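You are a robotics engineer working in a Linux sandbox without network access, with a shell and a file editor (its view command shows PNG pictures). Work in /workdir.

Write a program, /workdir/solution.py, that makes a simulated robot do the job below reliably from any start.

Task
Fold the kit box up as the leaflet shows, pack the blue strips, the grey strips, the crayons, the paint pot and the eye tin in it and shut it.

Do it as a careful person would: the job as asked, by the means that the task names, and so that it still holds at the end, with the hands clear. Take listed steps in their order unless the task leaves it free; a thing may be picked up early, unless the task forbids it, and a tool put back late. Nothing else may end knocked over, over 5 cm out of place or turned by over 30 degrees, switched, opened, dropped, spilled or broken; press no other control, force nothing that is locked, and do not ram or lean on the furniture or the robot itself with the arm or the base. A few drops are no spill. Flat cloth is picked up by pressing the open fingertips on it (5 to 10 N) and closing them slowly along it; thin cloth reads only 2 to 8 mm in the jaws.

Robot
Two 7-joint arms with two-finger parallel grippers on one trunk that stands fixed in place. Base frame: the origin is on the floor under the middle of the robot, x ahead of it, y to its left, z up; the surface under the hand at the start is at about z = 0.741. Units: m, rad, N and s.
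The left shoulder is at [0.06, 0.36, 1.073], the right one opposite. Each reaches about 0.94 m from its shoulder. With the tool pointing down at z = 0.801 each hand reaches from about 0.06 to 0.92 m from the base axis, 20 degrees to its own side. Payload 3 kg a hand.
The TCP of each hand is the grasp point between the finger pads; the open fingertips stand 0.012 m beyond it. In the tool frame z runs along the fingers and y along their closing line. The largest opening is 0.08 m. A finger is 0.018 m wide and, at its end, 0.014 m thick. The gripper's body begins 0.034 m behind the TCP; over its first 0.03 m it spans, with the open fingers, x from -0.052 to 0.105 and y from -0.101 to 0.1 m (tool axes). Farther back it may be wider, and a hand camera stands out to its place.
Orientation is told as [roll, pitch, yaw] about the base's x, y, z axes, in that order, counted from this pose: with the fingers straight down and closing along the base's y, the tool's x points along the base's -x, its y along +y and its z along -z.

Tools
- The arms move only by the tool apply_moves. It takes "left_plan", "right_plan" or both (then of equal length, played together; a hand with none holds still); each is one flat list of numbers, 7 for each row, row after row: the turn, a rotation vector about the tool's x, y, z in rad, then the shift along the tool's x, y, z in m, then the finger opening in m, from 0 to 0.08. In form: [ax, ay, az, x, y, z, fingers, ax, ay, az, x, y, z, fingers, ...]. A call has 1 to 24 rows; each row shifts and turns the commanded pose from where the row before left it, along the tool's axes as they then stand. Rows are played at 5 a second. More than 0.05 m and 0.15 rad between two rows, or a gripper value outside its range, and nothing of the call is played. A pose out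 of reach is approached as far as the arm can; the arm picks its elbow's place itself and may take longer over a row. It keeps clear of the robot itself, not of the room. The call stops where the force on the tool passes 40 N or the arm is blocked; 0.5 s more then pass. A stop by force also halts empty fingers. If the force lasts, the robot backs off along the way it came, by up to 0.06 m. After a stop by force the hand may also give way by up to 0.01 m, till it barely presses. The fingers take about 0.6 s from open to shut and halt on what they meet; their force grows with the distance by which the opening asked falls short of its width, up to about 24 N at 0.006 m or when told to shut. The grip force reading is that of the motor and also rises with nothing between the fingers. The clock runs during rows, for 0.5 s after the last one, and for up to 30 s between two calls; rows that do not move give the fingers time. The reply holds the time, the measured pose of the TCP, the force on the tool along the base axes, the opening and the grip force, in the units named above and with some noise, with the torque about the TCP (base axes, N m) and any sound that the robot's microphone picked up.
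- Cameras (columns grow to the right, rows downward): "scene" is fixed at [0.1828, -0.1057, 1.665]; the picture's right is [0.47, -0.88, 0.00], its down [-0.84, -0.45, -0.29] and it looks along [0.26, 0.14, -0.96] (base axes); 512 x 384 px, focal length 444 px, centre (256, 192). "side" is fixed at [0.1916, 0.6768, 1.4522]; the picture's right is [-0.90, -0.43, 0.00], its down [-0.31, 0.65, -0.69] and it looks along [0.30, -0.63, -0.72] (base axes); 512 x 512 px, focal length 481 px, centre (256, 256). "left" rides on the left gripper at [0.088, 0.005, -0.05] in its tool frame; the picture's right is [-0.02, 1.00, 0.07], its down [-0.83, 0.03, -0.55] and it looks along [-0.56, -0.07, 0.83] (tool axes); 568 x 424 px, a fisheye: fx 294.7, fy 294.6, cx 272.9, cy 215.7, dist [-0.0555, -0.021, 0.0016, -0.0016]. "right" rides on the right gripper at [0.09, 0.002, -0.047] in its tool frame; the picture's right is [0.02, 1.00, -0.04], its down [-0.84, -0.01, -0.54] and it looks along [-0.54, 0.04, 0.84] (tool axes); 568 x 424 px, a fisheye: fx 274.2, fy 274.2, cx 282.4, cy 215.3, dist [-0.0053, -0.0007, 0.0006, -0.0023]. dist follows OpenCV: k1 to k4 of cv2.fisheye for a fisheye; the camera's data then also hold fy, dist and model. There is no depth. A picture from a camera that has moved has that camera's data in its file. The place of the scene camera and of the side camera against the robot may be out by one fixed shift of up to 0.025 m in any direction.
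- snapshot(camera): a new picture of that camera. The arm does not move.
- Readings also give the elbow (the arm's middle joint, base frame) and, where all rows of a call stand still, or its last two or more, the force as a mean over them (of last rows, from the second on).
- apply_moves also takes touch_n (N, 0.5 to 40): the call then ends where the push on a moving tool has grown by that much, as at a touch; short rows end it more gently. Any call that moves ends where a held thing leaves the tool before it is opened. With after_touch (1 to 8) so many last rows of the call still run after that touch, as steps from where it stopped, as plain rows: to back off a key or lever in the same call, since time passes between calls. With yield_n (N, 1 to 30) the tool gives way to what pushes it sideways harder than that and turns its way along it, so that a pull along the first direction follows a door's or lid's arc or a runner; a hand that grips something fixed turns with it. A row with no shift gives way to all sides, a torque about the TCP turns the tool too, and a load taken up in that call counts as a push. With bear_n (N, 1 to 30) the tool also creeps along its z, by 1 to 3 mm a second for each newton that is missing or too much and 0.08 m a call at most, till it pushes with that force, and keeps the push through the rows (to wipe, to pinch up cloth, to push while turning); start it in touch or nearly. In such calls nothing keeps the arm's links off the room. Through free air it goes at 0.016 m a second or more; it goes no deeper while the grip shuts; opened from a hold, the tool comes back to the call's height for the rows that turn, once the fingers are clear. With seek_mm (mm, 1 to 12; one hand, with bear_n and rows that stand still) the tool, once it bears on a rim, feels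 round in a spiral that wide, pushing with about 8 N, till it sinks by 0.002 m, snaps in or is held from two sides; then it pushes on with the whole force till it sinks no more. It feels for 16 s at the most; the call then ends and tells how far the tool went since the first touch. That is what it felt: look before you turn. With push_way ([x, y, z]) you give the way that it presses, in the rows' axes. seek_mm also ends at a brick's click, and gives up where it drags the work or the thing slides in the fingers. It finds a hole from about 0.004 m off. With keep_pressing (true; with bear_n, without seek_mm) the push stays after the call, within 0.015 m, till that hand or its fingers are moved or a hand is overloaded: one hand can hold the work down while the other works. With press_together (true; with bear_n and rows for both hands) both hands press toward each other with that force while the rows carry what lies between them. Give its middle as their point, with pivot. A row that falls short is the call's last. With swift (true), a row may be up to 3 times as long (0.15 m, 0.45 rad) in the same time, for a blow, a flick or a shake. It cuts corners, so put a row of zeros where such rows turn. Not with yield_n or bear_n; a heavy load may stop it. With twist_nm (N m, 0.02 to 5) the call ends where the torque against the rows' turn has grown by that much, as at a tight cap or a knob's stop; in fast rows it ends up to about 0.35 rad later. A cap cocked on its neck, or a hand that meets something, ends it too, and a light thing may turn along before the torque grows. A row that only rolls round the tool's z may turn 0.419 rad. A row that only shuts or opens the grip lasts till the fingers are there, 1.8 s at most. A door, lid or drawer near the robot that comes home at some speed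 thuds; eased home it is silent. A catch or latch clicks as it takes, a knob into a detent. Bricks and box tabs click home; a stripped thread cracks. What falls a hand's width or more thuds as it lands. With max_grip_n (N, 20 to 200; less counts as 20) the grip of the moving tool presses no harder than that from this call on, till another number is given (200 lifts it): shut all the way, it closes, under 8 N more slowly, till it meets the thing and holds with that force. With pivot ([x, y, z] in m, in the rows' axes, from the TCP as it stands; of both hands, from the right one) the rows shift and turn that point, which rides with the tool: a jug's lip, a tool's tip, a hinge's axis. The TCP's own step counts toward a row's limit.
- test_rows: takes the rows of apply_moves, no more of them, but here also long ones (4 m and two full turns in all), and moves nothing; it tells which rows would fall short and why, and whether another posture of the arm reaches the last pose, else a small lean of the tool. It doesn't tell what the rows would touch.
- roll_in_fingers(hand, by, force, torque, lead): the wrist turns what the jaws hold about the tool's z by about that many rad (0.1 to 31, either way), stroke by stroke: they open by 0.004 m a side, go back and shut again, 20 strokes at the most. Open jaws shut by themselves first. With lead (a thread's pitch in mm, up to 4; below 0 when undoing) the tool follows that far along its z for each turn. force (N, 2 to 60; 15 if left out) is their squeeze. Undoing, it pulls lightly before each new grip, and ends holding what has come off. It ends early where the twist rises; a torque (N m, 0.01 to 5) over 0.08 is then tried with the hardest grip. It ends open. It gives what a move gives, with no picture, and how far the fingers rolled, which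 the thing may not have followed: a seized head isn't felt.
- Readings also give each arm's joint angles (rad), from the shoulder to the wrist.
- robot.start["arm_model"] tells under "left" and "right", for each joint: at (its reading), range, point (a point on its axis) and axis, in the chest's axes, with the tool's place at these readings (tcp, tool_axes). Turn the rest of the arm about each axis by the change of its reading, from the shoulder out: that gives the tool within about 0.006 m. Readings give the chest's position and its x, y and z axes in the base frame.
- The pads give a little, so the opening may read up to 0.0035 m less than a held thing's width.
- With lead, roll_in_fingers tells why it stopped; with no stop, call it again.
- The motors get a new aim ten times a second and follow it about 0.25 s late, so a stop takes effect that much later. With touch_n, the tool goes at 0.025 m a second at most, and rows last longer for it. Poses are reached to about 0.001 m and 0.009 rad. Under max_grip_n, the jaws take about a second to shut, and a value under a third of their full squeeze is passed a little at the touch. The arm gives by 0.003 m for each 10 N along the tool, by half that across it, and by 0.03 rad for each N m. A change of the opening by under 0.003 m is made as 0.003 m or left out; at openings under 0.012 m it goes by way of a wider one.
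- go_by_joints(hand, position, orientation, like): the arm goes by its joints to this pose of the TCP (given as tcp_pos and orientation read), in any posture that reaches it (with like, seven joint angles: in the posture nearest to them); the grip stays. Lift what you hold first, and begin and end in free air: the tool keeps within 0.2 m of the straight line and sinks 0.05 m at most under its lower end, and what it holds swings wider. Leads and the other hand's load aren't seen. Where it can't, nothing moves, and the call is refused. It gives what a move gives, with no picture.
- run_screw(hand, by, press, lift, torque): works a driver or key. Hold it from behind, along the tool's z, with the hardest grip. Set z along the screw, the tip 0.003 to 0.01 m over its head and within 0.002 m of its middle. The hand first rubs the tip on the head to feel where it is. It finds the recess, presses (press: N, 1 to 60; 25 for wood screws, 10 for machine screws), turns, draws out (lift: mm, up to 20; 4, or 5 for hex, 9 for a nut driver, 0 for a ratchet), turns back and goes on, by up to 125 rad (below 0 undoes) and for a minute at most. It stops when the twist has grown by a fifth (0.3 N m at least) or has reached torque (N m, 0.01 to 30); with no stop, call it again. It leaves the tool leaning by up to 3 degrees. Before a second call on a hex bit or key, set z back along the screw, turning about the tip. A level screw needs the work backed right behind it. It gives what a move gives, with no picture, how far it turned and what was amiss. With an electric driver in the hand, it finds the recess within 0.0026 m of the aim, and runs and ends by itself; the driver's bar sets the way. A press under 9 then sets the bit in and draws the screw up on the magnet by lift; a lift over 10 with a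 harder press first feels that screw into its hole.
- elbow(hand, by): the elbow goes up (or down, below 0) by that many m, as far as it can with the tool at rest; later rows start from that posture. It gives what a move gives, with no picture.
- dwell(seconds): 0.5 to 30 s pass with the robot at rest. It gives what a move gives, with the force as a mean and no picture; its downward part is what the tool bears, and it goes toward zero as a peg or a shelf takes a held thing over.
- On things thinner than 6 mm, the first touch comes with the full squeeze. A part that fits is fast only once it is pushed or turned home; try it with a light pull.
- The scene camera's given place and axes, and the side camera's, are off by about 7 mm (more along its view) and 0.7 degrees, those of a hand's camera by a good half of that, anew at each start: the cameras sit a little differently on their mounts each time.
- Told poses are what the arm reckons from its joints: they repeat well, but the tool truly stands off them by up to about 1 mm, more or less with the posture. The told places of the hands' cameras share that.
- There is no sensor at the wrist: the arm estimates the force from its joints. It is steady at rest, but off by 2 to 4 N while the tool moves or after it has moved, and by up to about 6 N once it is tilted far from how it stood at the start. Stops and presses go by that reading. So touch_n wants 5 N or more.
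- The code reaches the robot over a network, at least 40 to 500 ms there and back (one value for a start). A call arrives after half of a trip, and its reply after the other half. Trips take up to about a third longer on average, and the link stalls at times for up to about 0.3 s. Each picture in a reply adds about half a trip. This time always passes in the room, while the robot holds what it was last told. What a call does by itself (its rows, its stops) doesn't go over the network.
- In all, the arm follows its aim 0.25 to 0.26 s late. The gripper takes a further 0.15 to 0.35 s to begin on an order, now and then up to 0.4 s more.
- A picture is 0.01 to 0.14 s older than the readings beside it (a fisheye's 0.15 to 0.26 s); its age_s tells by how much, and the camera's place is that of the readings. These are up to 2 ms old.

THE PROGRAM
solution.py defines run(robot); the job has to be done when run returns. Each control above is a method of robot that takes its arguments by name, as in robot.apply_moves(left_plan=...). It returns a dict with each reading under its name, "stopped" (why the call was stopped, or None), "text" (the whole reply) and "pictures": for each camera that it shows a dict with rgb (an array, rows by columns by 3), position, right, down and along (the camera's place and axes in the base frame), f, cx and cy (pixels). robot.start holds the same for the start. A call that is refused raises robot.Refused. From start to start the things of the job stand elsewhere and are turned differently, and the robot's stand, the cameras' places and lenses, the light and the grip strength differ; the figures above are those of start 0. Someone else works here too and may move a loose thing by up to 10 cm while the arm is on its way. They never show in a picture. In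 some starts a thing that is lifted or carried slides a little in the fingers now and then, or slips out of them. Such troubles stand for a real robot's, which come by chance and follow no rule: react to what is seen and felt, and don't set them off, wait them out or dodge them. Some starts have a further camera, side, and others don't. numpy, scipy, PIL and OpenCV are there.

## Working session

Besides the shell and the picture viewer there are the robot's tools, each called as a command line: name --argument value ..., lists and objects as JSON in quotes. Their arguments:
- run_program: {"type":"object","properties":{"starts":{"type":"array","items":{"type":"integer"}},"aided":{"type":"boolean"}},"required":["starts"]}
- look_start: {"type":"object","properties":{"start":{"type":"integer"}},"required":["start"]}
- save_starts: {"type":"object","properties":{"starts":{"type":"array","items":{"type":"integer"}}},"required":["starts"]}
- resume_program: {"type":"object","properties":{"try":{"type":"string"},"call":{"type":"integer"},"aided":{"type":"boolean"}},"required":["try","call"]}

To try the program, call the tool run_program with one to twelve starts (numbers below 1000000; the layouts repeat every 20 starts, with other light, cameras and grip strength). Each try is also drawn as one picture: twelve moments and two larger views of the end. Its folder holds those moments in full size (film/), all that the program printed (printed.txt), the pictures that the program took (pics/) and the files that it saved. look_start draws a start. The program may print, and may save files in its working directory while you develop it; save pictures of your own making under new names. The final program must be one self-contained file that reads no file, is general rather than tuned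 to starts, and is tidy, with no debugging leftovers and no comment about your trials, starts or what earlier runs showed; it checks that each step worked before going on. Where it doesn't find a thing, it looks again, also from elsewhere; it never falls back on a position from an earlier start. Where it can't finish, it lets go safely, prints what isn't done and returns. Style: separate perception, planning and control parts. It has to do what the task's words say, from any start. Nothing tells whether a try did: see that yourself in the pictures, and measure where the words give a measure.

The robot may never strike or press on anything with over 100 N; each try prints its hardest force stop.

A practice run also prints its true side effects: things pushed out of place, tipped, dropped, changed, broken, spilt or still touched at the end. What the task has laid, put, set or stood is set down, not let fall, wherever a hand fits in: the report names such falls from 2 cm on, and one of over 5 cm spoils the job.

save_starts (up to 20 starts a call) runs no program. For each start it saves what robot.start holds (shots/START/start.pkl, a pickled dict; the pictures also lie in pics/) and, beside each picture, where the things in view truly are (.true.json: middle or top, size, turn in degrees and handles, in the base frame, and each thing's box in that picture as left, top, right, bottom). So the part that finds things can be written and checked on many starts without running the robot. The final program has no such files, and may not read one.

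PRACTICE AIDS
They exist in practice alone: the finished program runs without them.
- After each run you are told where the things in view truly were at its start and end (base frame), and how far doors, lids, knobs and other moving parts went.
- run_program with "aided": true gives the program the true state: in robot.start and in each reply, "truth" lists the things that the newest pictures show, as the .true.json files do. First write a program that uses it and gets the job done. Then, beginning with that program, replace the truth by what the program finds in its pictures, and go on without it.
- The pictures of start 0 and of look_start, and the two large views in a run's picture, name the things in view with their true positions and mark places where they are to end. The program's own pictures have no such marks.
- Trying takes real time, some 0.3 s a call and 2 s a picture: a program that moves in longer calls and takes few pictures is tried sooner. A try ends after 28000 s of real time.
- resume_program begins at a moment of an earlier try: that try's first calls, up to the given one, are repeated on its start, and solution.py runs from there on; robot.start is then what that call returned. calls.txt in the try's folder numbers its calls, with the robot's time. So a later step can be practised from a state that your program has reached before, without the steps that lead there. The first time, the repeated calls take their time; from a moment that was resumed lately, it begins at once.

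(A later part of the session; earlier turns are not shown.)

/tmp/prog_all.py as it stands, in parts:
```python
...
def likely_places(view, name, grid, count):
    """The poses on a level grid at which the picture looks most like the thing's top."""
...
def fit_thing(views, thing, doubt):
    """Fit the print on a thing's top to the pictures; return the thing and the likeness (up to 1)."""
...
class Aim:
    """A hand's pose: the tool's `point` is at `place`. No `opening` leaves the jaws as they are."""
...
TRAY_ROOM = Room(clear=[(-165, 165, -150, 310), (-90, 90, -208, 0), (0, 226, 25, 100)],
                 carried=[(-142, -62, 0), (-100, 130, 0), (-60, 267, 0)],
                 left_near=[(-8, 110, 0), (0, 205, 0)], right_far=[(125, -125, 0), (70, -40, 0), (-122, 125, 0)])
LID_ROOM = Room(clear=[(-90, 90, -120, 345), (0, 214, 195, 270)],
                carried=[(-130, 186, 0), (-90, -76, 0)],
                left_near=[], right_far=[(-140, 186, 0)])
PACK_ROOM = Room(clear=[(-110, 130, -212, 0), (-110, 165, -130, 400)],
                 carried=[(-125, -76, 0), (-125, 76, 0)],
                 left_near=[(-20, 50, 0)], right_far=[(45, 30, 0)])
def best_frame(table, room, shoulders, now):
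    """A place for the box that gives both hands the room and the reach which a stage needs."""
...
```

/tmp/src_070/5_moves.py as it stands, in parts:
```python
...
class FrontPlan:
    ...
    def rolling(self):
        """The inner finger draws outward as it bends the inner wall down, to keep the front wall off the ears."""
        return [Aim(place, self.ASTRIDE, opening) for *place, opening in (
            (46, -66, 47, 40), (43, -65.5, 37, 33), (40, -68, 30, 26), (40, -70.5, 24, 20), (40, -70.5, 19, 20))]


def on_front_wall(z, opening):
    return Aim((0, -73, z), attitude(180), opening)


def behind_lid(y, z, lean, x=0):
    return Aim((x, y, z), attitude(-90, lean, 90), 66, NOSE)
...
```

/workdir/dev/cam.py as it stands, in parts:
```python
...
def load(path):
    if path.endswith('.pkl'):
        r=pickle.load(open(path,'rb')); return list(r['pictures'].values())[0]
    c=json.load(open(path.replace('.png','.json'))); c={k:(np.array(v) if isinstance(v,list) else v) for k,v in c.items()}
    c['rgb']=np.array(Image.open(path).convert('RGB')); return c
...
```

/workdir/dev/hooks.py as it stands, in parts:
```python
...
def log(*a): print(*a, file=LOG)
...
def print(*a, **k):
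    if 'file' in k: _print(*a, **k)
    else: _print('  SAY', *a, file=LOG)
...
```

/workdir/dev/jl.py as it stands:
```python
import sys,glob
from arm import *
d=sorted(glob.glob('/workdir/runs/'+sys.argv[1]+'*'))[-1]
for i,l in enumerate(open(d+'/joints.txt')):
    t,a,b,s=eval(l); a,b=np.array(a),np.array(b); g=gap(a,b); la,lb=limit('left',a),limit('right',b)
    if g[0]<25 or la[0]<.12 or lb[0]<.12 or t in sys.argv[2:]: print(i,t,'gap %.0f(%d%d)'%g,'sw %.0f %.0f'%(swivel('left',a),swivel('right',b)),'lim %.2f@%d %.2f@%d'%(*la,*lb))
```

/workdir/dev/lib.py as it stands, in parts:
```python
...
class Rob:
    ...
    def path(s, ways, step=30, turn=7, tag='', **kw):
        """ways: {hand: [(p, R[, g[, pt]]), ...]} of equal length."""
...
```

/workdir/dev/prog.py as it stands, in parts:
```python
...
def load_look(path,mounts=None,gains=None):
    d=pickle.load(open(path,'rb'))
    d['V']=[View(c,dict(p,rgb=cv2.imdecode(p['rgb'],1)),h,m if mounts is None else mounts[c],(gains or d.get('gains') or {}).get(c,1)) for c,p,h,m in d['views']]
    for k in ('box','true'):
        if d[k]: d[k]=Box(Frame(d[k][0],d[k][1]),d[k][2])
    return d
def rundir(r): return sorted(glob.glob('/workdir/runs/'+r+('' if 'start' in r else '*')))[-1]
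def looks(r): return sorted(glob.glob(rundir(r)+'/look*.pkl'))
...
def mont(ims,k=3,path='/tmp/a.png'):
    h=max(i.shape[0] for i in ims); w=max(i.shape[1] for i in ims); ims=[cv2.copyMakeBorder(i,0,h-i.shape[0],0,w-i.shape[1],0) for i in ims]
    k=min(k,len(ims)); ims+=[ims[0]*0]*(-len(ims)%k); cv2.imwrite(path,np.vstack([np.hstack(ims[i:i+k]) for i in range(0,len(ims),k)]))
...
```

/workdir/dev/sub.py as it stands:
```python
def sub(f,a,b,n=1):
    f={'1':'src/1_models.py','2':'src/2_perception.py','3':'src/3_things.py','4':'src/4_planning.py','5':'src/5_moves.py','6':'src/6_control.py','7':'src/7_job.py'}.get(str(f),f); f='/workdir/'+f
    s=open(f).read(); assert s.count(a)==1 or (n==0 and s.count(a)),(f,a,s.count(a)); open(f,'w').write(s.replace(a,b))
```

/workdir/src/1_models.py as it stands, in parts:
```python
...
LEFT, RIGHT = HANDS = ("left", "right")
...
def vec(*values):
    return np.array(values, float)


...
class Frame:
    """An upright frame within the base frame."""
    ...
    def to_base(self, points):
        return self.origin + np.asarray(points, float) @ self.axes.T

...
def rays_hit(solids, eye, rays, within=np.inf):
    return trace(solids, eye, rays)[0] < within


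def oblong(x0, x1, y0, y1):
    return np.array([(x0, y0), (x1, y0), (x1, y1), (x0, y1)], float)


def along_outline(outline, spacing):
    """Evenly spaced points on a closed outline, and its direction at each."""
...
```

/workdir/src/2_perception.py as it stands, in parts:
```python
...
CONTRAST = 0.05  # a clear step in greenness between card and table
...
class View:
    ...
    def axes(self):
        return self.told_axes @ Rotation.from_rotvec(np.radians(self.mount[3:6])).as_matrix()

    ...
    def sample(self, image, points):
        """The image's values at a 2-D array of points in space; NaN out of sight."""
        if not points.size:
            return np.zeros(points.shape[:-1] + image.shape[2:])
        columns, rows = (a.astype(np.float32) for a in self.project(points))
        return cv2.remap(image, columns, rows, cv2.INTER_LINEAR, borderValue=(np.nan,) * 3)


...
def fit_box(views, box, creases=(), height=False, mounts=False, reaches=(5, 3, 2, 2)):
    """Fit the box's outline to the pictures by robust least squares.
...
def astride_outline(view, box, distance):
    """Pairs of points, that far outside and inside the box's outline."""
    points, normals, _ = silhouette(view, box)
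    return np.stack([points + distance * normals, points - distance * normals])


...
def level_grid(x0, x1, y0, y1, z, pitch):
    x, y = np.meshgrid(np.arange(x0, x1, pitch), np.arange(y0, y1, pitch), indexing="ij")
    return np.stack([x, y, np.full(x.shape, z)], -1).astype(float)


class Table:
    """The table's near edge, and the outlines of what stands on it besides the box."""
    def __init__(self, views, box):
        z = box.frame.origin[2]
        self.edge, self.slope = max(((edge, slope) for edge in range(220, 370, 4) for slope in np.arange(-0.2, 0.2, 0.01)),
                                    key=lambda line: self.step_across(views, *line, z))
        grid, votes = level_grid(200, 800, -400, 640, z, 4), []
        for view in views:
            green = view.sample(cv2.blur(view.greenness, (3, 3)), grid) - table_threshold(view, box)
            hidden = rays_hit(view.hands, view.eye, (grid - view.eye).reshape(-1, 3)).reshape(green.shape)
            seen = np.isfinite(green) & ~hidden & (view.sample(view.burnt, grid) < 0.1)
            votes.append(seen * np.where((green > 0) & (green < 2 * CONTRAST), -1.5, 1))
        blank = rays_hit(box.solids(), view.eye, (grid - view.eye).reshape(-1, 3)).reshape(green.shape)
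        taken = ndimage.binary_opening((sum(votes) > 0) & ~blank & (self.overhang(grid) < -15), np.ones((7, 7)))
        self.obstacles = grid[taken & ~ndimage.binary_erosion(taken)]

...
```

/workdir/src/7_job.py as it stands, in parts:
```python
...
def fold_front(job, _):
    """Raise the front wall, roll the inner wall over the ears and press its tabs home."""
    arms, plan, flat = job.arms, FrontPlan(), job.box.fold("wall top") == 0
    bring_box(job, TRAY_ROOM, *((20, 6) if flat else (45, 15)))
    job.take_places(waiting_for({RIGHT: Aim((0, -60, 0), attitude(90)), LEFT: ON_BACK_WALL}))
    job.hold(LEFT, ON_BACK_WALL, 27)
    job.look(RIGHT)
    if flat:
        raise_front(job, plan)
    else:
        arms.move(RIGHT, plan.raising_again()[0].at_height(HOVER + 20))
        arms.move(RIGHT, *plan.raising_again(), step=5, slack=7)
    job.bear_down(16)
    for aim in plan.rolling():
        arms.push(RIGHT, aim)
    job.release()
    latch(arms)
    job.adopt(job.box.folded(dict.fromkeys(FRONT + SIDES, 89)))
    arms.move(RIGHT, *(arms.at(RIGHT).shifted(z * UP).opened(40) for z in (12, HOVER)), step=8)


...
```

```bash
cd /workdir && f() { sed -E 's/FIT(#[0-9]+) \[[^]]*\] y[-0-9.]+/\1 FIT/; s/ +/ /g; s/<fold_front//; s/STOP.*at/STOP/' | cut -c1-130; }; for s in 22 30; do grep -B4 -m1 "STOP the f" runs/071_start$s/log.txt | f; echo; done; awk '/SAY lock/{n++} n==1' runs/071_start22/log.txt | grep -E "push<|latch" | head -10 | f;  echo; for d in runs/07[01]*; do python3 - $d <<'E'
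import sys,pickle,glob,re
d=sys.argv[1]; L=open(d+'/log.txt').read()
for f in sorted(glob.glob(d+'/look*.pkl')):
    x=pickle.load(open(f,'rb'))
    if 'raise_front' in x['who']:
        T=x['true'][2]; P=re.findall(r'push<fold_front \| r\S+ F(\S+) g(\S+)',L)[:5]
        print(d[5:].replace('_start','s'),'fs%.1f ffe%.1f ns%.1f nfe%.1f'%tuple(T[k] for k in('far side','far front ear','near side','near front ear')),'dY%.1f'%(x['true'][0][1]-x['box'][0][1]),' '.join(a+g for a,g in P),'JAM' if 'SAY lock' in L else ''); break
E
done
```

```text
#219 wait<views | IW=20
#221 raise_front | r[48.3,-64.0,58.9] F[2,1,4] g40.0 | H[-5,4,27] | FW=88 WT=66
#222 press<bear_down | l[-12.1,110.7,2.7] F[-4,1,17] g79.9
#223 push | r[46.8,-65.9,47.6] F[3,2,5] g40.0 | H[-4,1,17] | fs=89 FW=86 WT=85
#224 push | r[45.6,-64.6,47.0] F[-1,0,4] g32.9 | H[-3,-1,1] | ffe=92 IW=17 WT=89 | box[0, 0, -1] y-0 | STOP 60 N

#221 raise_front | r[48.8,-64.8,57.7] F[-1,1,4] g39.8 | H[-1,5,27] | ffe=90 FW=90 IW=44 WT=44
#222 press<bear_down | l[-11.6,110.3,3.1] F[2,4,15] g80.0
#223 push | r[46.3,-66.4,47.4] F[0,2,6] g39.8 | H[2,3,14] | WT=64
#224 push | r[43.0,-65.3,37.2] F[1,2,5] g32.9 | H[2,2,17] | fs=88 FW=87 WT=82
#225 push | r[42.4,-65.3,36.7] F[-1,2,1] g26.8 | H[2,0,1] | ffe=91 FW=90 WT=87 | STOP 65 N

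#247 push | r[47.0,-66.8,46.7] F[5,-2,2] g48.2 | H[-3,3,17] | BW=3 FW=69 IW=98 WT=17 | box[0, 1, 3] y-0
#248 push | r[45.7,-66.5,38.5] F[5,-2,2] g48.2 | H[-4,3,16] | BW=-0 FW=74 | box[-1, 0, -1] y-0
#249 push | r[45.7,-68.9,37.7] F[8,-4,14] g48.2 | H[-4,2,16] | FW=71 WT=19
#250 push | r[45.5,-69.8,37.3] F[7,-3,26] g48.2 | H[-3,2,15] | ffe=89
#251 push | r[45.8,-69.7,36.5] F[5,-5,34] g48.1 | H[-3,2,15]
#253 press<latch | r[45.4,-69.1,36.0] F[-1,0,4] g48.1 | FW=69
#254 press<latch | r[46.4,-68.6,35.2] F[-5,-6,32] g48.1 | box[0, 3, 0] y-0
#255 press<latch | r[45.1,-69.3,35.4] F[-1,1,4] g48.1 | box[-2, 2, 0] y-0
#256 press<latch | r[45.9,-68.2,35.5] F[-5,-5,30] g48.1 | box[-1, 3, -1] y-0
#257 press<latch | r[45.4,-69.3,35.2] F[0,1,3] g48.1 | IW=100

070s0 fs87.4 ffe88.4 ns87.1 nfe88.8 dY0.1 [2,0,4]40.6 [0,1,5]32.8 [0,2,5]26.1 [-1,2,5]21.1 [-1,3,7]21.5 
070s12 fs87.2 ffe88.7 ns87.4 nfe88.6 dY-0.4 [2,1,3]39.9 [3,0,6]32.9 [4,0,6]25.5 [2,3,3]21.0 [0,2,7]21.0 
070s19 fs87.0 ffe89.2 ns86.9 nfe91.4 dY0.5 [2,1,3]40.5 [2,1,6]32.8 [1,4,5]26.4 [0,4,2]19.4 [-2,-1,15]18.5 JAM
070s24 fs87.0 ffe88.5 ns87.9 nfe89.9 dY1.4 [0,2,1]39.7 [2,3,5]32.9 [0,5,4]26.4 [-1,7,4]19.2 [-2,5,11]19.8 
070s33 fs87.4 ffe88.6 ns86.6 nfe88.5 dY0.1 [3,1,6]39.8 [4,2,8]33.0 [3,5,8]26.2 [0,6,9]20.8 [0,7,10]21.0 
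070s35 fs87.7 ffe89.5 ns87.7 nfe90.5 dY0.1 [1,0,4]40.6 [2,1,4]32.6 [0,2,4]25.9 [1,2,4]20.1 [-1,3,10]20.6 
070s37 fs87.2 ffe88.2 ns86.6 nfe87.5 dY1.9 [1,0,4]39.8 [3,1,5]33.0 [3,3,4]26.3 [3,2,1]19.8 [0,4,6]19.8 
070s5 fs87.5 ffe88.6 ns86.6 nfe88.5 dY0.1 [1,0,4]40.6 [-3,2,4]32.5 [-3,4,3]25.8 [-5,6,6]20.3 [-1,4,5]20.3 
071s22 fs87.0 ffe94.8 ns87.1 nfe88.6 dY1.6 [3,2,5]40.0 [-1,0,4]32.9 [5,-2,2]48.2 [5,-2,2]48.2 [8,-4,14]48.2 JAM
071s28 fs87.0 ffe89.2 ns87.3 nfe88.9 dY1.1 [0,2,3]40.3 [2,3,6]32.6 [1,3,5]26.1 [0,4,2]19.6 [-1,6,4]19.4 
071s29 fs87.5 ffe89.7 ns86.5 nfe88.7 dY1.1 [2,3,5]39.6 [3,3,7]33.0 [2,4,6]26.4 [1,5,5]21.0 [-1,6,8]21.0 
071s30 fs87.3 ffe88.8 ns87.1 nfe88.8 dY0.5 [0,2,6]39.8 [1,2,5]32.9 [-1,2,1]26.8 [0,1,3]40.4 [2,0,5]33.6 JAM
071s31 fs87.2 ffe88.6 ns87.2 nfe88.6 dY0.1 [2,-1,3]40.5 [2,-1,6]32.7 [4,1,7]26.2 [-1,0,12]18.6 [-3,-2,19]19.2 
071s34 fs87.1 ffe88.2 ns87.5 nfe88.2 dY1.4 [1,3,3]40.2 [2,1,6]33.2 [-1,2,5]26.7 [-1,3,5]20.5 [-1,3,9]21.1 
071s38 fs87.3 ffe89.4 ns86.9 nfe88.2 dY1.8 [3,1,5]40.0 [4,1,6]33.1 [2,3,6]26.5 [1,3,4]19.9 [0,3,11]20.5 
071s52 fs86.9 ffe89.0 ns87.3 nfe90.3 dY0.2 [2,-1,2]40.5 [2,-1,4]32.6 [2,3,6]25.8 [3,2,5]20.4 [0,4,7]20.7 
071s66 fs87.4 ffe89.4 ns87.6 nfe88.3 dY0.9 [2,2,4]40.0 [3,1,7]33.2 [3,3,5]26.5 [1,3,4]20.8 [1,4,8]20.8 
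```

```bash
cd /workdir && for d in runs/07[01]*; do echo "${d#runs/} $(grep 'press<latch' $d/log.txt | head -8 | sed -E 's/.*r\[[^,]*,[^,]*,([^]]*)\] F\S+ g(\S+).*/z\1g\2/' | tr '\n' ' ') $(grep GOAL $d/log.txt | sed -E 's/.*\[ *([0-9]+)\.? +([0-9]+)\.?.*\] (\S+).*/(\1,\2,\3)/' | tr '\n' ' ') $(grep -m1 GOAL $d/log.txt | sed 's/.*edge//')"; done; cd dev; cat > tb.py <<'E'
from prog import *
def table_of(r):
    L=looks(r); ds=[load_look(f) for f in L[:5]]; m={v.camera:v.mount for v in ds[4]['V']}
    V=sum([load_look(f,m,ds[4].get('gains'))['V'] for f in L[:4]],[]); b=fit_box(V,ds[3]['true']).box
    return V,b,ds[3]['things']
def plot(V,b,T,t,which):
    grid=level_grid(200,860,-400,640,b.frame.origin[2],2)
    im=np.ascontiguousarray(np.nan_to_num(np.nanmedian([V[k].sample(V[k].rgb,grid) for k in which],0))[...,::-1]).astype(np.uint8)
    for p in t.obstacles: cv2.circle(im,(int((p[1]+400)/2),int((p[0]-200)/2)),1,(0,0,255),-1)
    return im[::-1,::-1]
if __name__=='__main__':
    ims=[]
    for r in sys.argv[1:]:
        V,b,T=table_of(r); ims.append(plot(V,b,T,Table(V,b),range(8)))
    mont(ims,2)
E
python3 -W ignore tb.py 071_start21 071_start30
```

```text
070_start0 z21.7g18.3 z19.9g17.9 z20.5g16.8 z13.2g17.2 z13.0g9.4 z8.0g11.7  (455,190,0) (440,155,0) (455,195,0)   304 -0.03
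070_start12 z21.2g19.2 z20.6g18.9 z20.6g18.2 z20.5g17.8 z20.5g17.1 z18.5g17.5 z18.7g16.4 z11.5g17.1  (460,140,0) (460,145,0) (470,145,0)   300 0.08
070_start19 z25.1g18.0 z16.5g20.0 z16.4g18.0 z9.4g18.7 z9.8g16.9 z9.6g16.7 z10.0g16.5 z9.8g16.5  (435,190,-6) (415,170,2) (455,195,0)   300 -0.08
070_start24 z23.8g17.0 z23.3g17.0 z23.9g11.2 z7.9g12.4  (485,120,0) (490,125,0) (495,130,0)   300 0.13
070_start33 z27.8g14.5 z10.1g14.7 z10.6g9.2 z7.5g12.5  (435,200,-2) (415,170,2) (455,210,2)   296 -0.05
070_start35 z21.1g13.4 z7.9g12.4  (510,175,0) (495,140,2) (480,185,0)   364 -0.1
070_start37 z21.5g9.4 z10.1g13.0 z10.7g9.1 z7.7g12.2  (440,195,-4) (430,165,2) (455,205,0)   296 -0.05
070_start5 z17.6g8.7 z10.0g11.9 z10.8g9.3 z7.7g12.2  (465,200,2) (445,160,2) (450,210,-2)   288 0.0
071_start21  (435,180,-6)   296 -0.1
071_start22 z36.0g48.1 z35.2g48.1 z35.4g48.1 z35.5g48.1 z35.2g48.1 z35.1g48.1 z35.3g48.1 z35.3g48.1  (440,160,-2) (435,155,0) (440,155,0)   272 0.09
071_start28 z23.2g18.4 z21.9g18.4 z21.9g17.6 z20.7g17.6 z20.7g17.5 z17.9g17.6 z17.8g16.7 z9.8g13.9  (465,220,6) (445,160,2) (455,215,6)   300 -0.04
071_start29 z21.7g16.8 z19.1g16.8 z19.1g9.3 z7.7g12.3  (430,220,-2) (425,165,2) (450,225,-6)   284 0.01
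071_start30 z25.1g15.4 z21.8g15.1 z22.4g9.2 z7.3g12.4  (420,240,-2) (400,175,2)   276 -0.1
071_start31 z27.3g17.5 z26.3g17.3 z26.5g17.0 z26.2g17.0 z26.4g16.2 z25.9g16.2 z26.2g14.6 z20.3g15.9  (450,150,0) (450,150,0) (455,155,0)   264 0.1
071_start34 z21.6g17.8 z18.6g18.6 z18.5g9.2 z7.2g11.6  (460,160,0) (465,145,0) (470,165,0)   292 0.08
071_start38 z25.8g16.7 z22.9g16.4 z25.3g11.0 z7.4g12.4  (435,210,-2) (415,170,2) (455,215,2)   276 -0.06
071_start52 z23.2g17.3 z22.2g17.3 z22.0g13.3 z10.0g14.3 z10.6g9.2 z7.6g12.2  (460,135,0) (460,140,0) (465,140,0)   300 0.08
071_start66 z20.0g9.2 z7.7g12.4  (435,150,-4) (435,155,0) (440,155,0)   272 0.08
```

View /tmp/a.png

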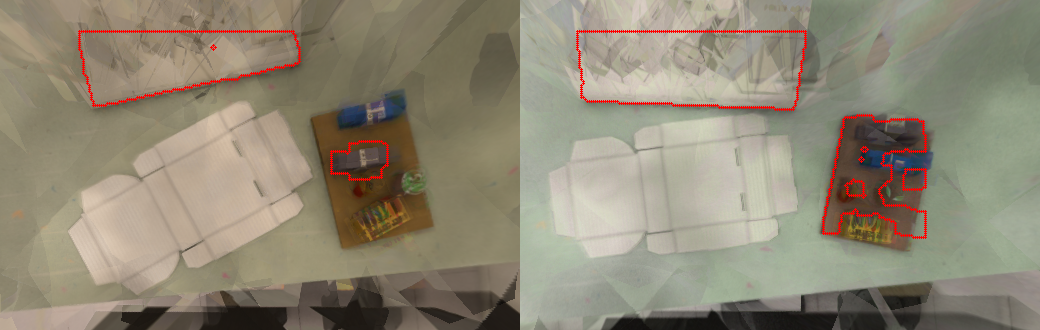

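```bash
cd /workdir/dev && cat > e1.py <<'E'
from sub import sub
sub(2,'''            hidden = rays_hit(view.hands, view.eye, (grid - view.eye).reshape(-1, 3)).reshape(green.shape)
            seen = np.isfinite(green) & ~hidden & (view.sample(view.burnt, grid) < 0.1)
            votes.append(seen * np.where((green > 0) & (green < 2 * CONTRAST), -1.5, 1))
''','''            brown, usual = (view.sample(view.brownness, points) for points in (grid, astride_outline(view, box, 7)))
            hidden = rays_hit(view.hands, view.eye, (grid - view.eye).reshape(-1, 3)).reshape(green.shape)
            seen = np.isfinite(green) & ~hidden & (view.sample(view.burnt, grid) < 0.1)
            bare = (green > 0) & (green < 2 * CONTRAST) & (brown < np.nanmedian(usual) + 0.45)
            votes.append(seen * np.where(bare, -1.5, 1))
''')
sub(5,'''        """The inner finger draws outward as it bends the inner wall down, to keep the front wall off the ears."""
        return [Aim(place, self.ASTRIDE, opening) for *place, opening in (
            (46, -66, 47, 40), (43, -65.5, 37, 33), (40, -68, 30, 26), (40, -70.5, 24, 20), (40, -70.5, 19, 20))]
''','''        """The inner finger draws outward as it bends the inner wall down, to keep the front wall off the ears."""
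        return [Aim(place, self.ASTRIDE, opening) for *place, opening in (
            (45, -66, 44, 40), (44, -66, 40, 36.5), (43, -66.5, 36, 33), (41, -68, 32, 29.5), (40, -69.5, 28, 26),
            (40, -71, 25, 22.5))]

    def tucking(self):
        """The inner finger takes a new hold near the tabs; pushed from higher up, they jam on the floor."""
        return [Aim((40, y, z), self.ASTRIDE, opening) for y, z, opening in (
            (-66, 22, 32), (-66.5, 13, 32), (-68.5, 13, 28), (-70.5, 13, 24), (-72, 13, 20), (-72.5, 13, 16))]
''')
sub(7,'for aim in plan.rolling():','for aim in plan.rolling() + plan.tucking():')
E
grep -c "def tucking" ../src/5_moves.py || python3 e1.py; cat > t1.py <<'E'
from tb import *
import os
for r in sorted(glob.glob('/workdir/runs/07[01]*'))+sorted(glob.glob('/workdir/runs/069*')):
    V,b,T=table_of(os.path.basename(r)); t=Table(V,b); B=T['packing board']
    F=Frame(np.array(B['centre'])*1000,B['yaw']); h=np.array(B['size'][:2])*500
    rim=F.to_base(np.c_[(p:=along_outline(oblong(-h[0],h[0],-h[1],h[1]),5)[0]),np.zeros(len(p))]); rim=rim[rim[:,1]>F.origin[1]+40]
    d=KDTree(t.obstacles[:,:2]).query(rim[:,:2])[0]
    sh={LEFT:vec(60,360,1073),RIGHT:vec(60,-360,1073)}; g=b.frame; o=[]
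    for room in (TRAY_ROOM,LID_ROOM,PACK_ROOM): g=best_frame(t,room,sh,g); o.append('%d,%d,%d'%(*g.origin[:2],g.yaw))
    print(os.path.basename(r)[9:],'%.0f'%d.max(),*o,end=' | ')
E
python3 -W ignore t1.py; echo; python3 jl.py 071_start30 299 | sed -n '/ 29[0-9] /p' | tail -2; for r in 070_start19 070_start33 071_start38; do python3 jl.py $r | sort -k4 -n | head -1; done; sed -n 1,40p arm.py | cut -c1-200 | grep -n "def \|trunk"
```

```text
0
0 5 455,200,0 445,160,2 455,205,0 | 12 5 460,140,0 460,140,0 460,145,0 | 19 20 435,195,-4 415,170,2 455,200,0 | 24 12 485,120,0 485,120,0 485,120,0 | 33 9 435,200,-2 415,170,2 455,210,2 | 35 6 510,175,0 490,135,0 480,180,0 | 37 6 440,195,-4 425,160,0 455,205,0 | 5 11 465,200,2 445,160,2 450,210,-2 | 21 23 445,210,0 425,165,2 455,215,6 | 22 32 440,150,-2 440,150,0 440,150,0 | 28 5 470,225,8 445,160,2 455,220,6 | 29 28 430,220,-2 425,165,2 450,225,-6 | 30 7 420,240,-2 395,175,2 440,245,-8 | 31 12 450,150,0 450,150,0 450,150,0 | 34 23 465,150,0 465,145,0 465,145,0 | 38 6 435,210,-2 430,165,2 455,215,2 | 52 8 460,140,0 460,140,0 460,140,0 | 66 29 435,145,-4 435,145,0 435,145,0 | 13 46 435,210,-2 415,170,2 455,210,2 | 16 4 450,185,0 440,155,0 450,185,0 | 29 28 430,220,-2 425,165,2 450,225,-6 | 3 12 460,240,8 430,165,2 450,230,10 | 35 6 510,175,0 490,135,0 475,180,0 | 8 18 470,225,8 445,160,2 455,215,8 | 
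258 299 gap 27(46) sw 36 56 lim 0.45@4 0.42@2
319 369 gap 13(45) sw 36 35 lim 0.46@4 0.56@2
247 287 gap 14(45) sw 36 35 lim 0.46@4 0.56@2
231 267 gap 15(45) sw 36 34 lim 0.46@4 0.57@2
5:def rot(ax,d): return Rot.from_euler(ax,d,degrees=True).as_matrix()
6:def ori(yaw,lean=0,toward=0): return rot('z',toward)@rot('y',lean)@rot('z',yaw-toward)@R0
7:def rod(a,t):
9:def fk(h,q):
15:def swivel(h,q):
18:def ik(h,p,R,q,sw=None):
27:def limit(h,q):
29:def spheres(h,q):
33:def gap(ql,qr):
36:def boxes(g):
```

```bash
cd /workdir/dev && python3 - <<'E'
from sub import sub
sub(4,'level_grid(380, 560, 60, 330','level_grid(420, 560, 60, 330')
E
python3 -W ignore tb.py 069_start13 071_start22 071_start29 071_start21
```

```text
(no output)
```

View /tmp/a.png

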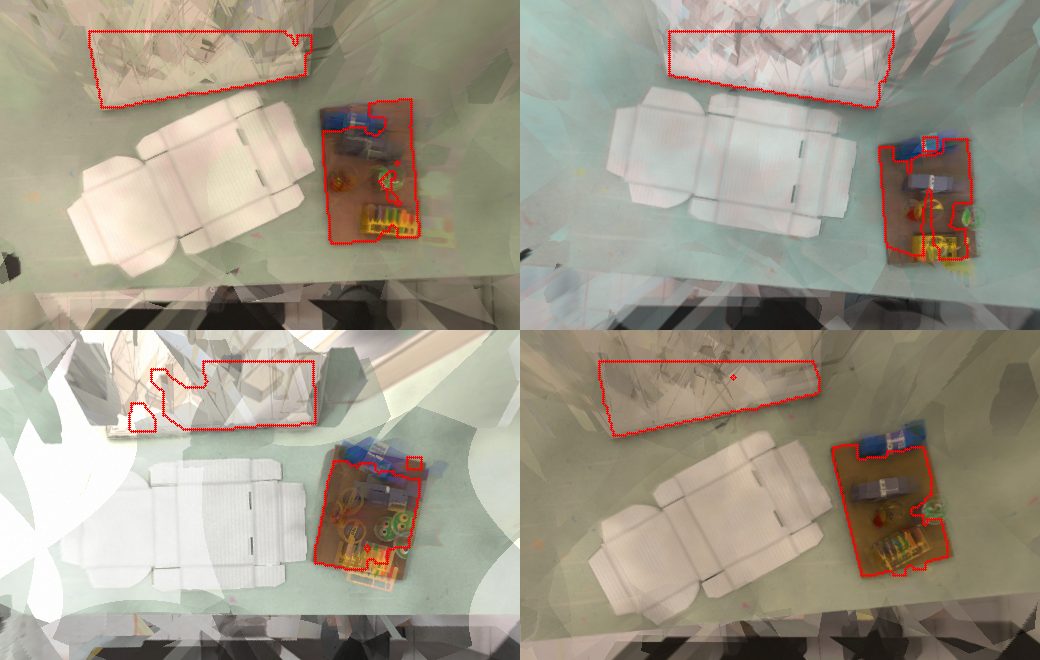

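```bash
cd /workdir/dev && python3 - <<'E'
from sub import sub
sub(2,'(brown < np.nanmedian(usual) + 0.45)','(np.abs(brown - np.nanmedian(usual)) < 0.45)')
E
cat > t1.py <<'E'
from prog import *
import time
ds=[load_look(rundir('071_start34')+f'/look{n}.pkl') for n in (449,452)]; V=[d['V'][0] for d in ds]; T=ds[1]['things']['crayons']; print({k:T[k] for k in T if k in('centre','yaw','tilt')})
z=ds[0]['box'].frame.origin[2]; grid=level_grid(260,720,-380,20,z+28,2)
for v in V:
    for g in likely_places(v,'crayons',grid,3):
        t0=time.time(); x,l=fit_thing(V,g,vec(30,30,30,60,60,30,0.05)); print(g.top,round(g.yaw),'->',x.top,round(x.yaw),round(np.degrees(np.arccos(x.axes[2,2]))),round(l,2),round(time.time()-t0,1))
mont([v.rgb[...,::-1].astype(np.uint8) for v in V])
E
python3 t1.py
```

```text
{'centre': [0.4, -0.116, 0.777], 'yaw': -84.0, 'tilt': 36}
[ 528.   -182.    773.85] -170 -> [ 530.81 -182.74  777.24] -154 37 0.34 0.5
[ 536.   -204.    773.85] 30 -> [ 550.28 -200.76  765.69] 42 45 0.33 0.5
[ 496.   -196.    773.85] -100 -> [ 483.88 -193.61  766.56] -105 61 0.43 0.5
[ 542.   -206.    773.85] 30 -> [ 550.92 -199.55  773.28] 25 38 0.32 0.5
[ 504.   -138.    773.85] -160 -> [ 503.65 -133.48  760.82] -165 1 0.32 0.5
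[ 386.   -216.    773.85] 120 -> [ 382.17 -211.14  756.93] 108 56 0.36 0.5
```

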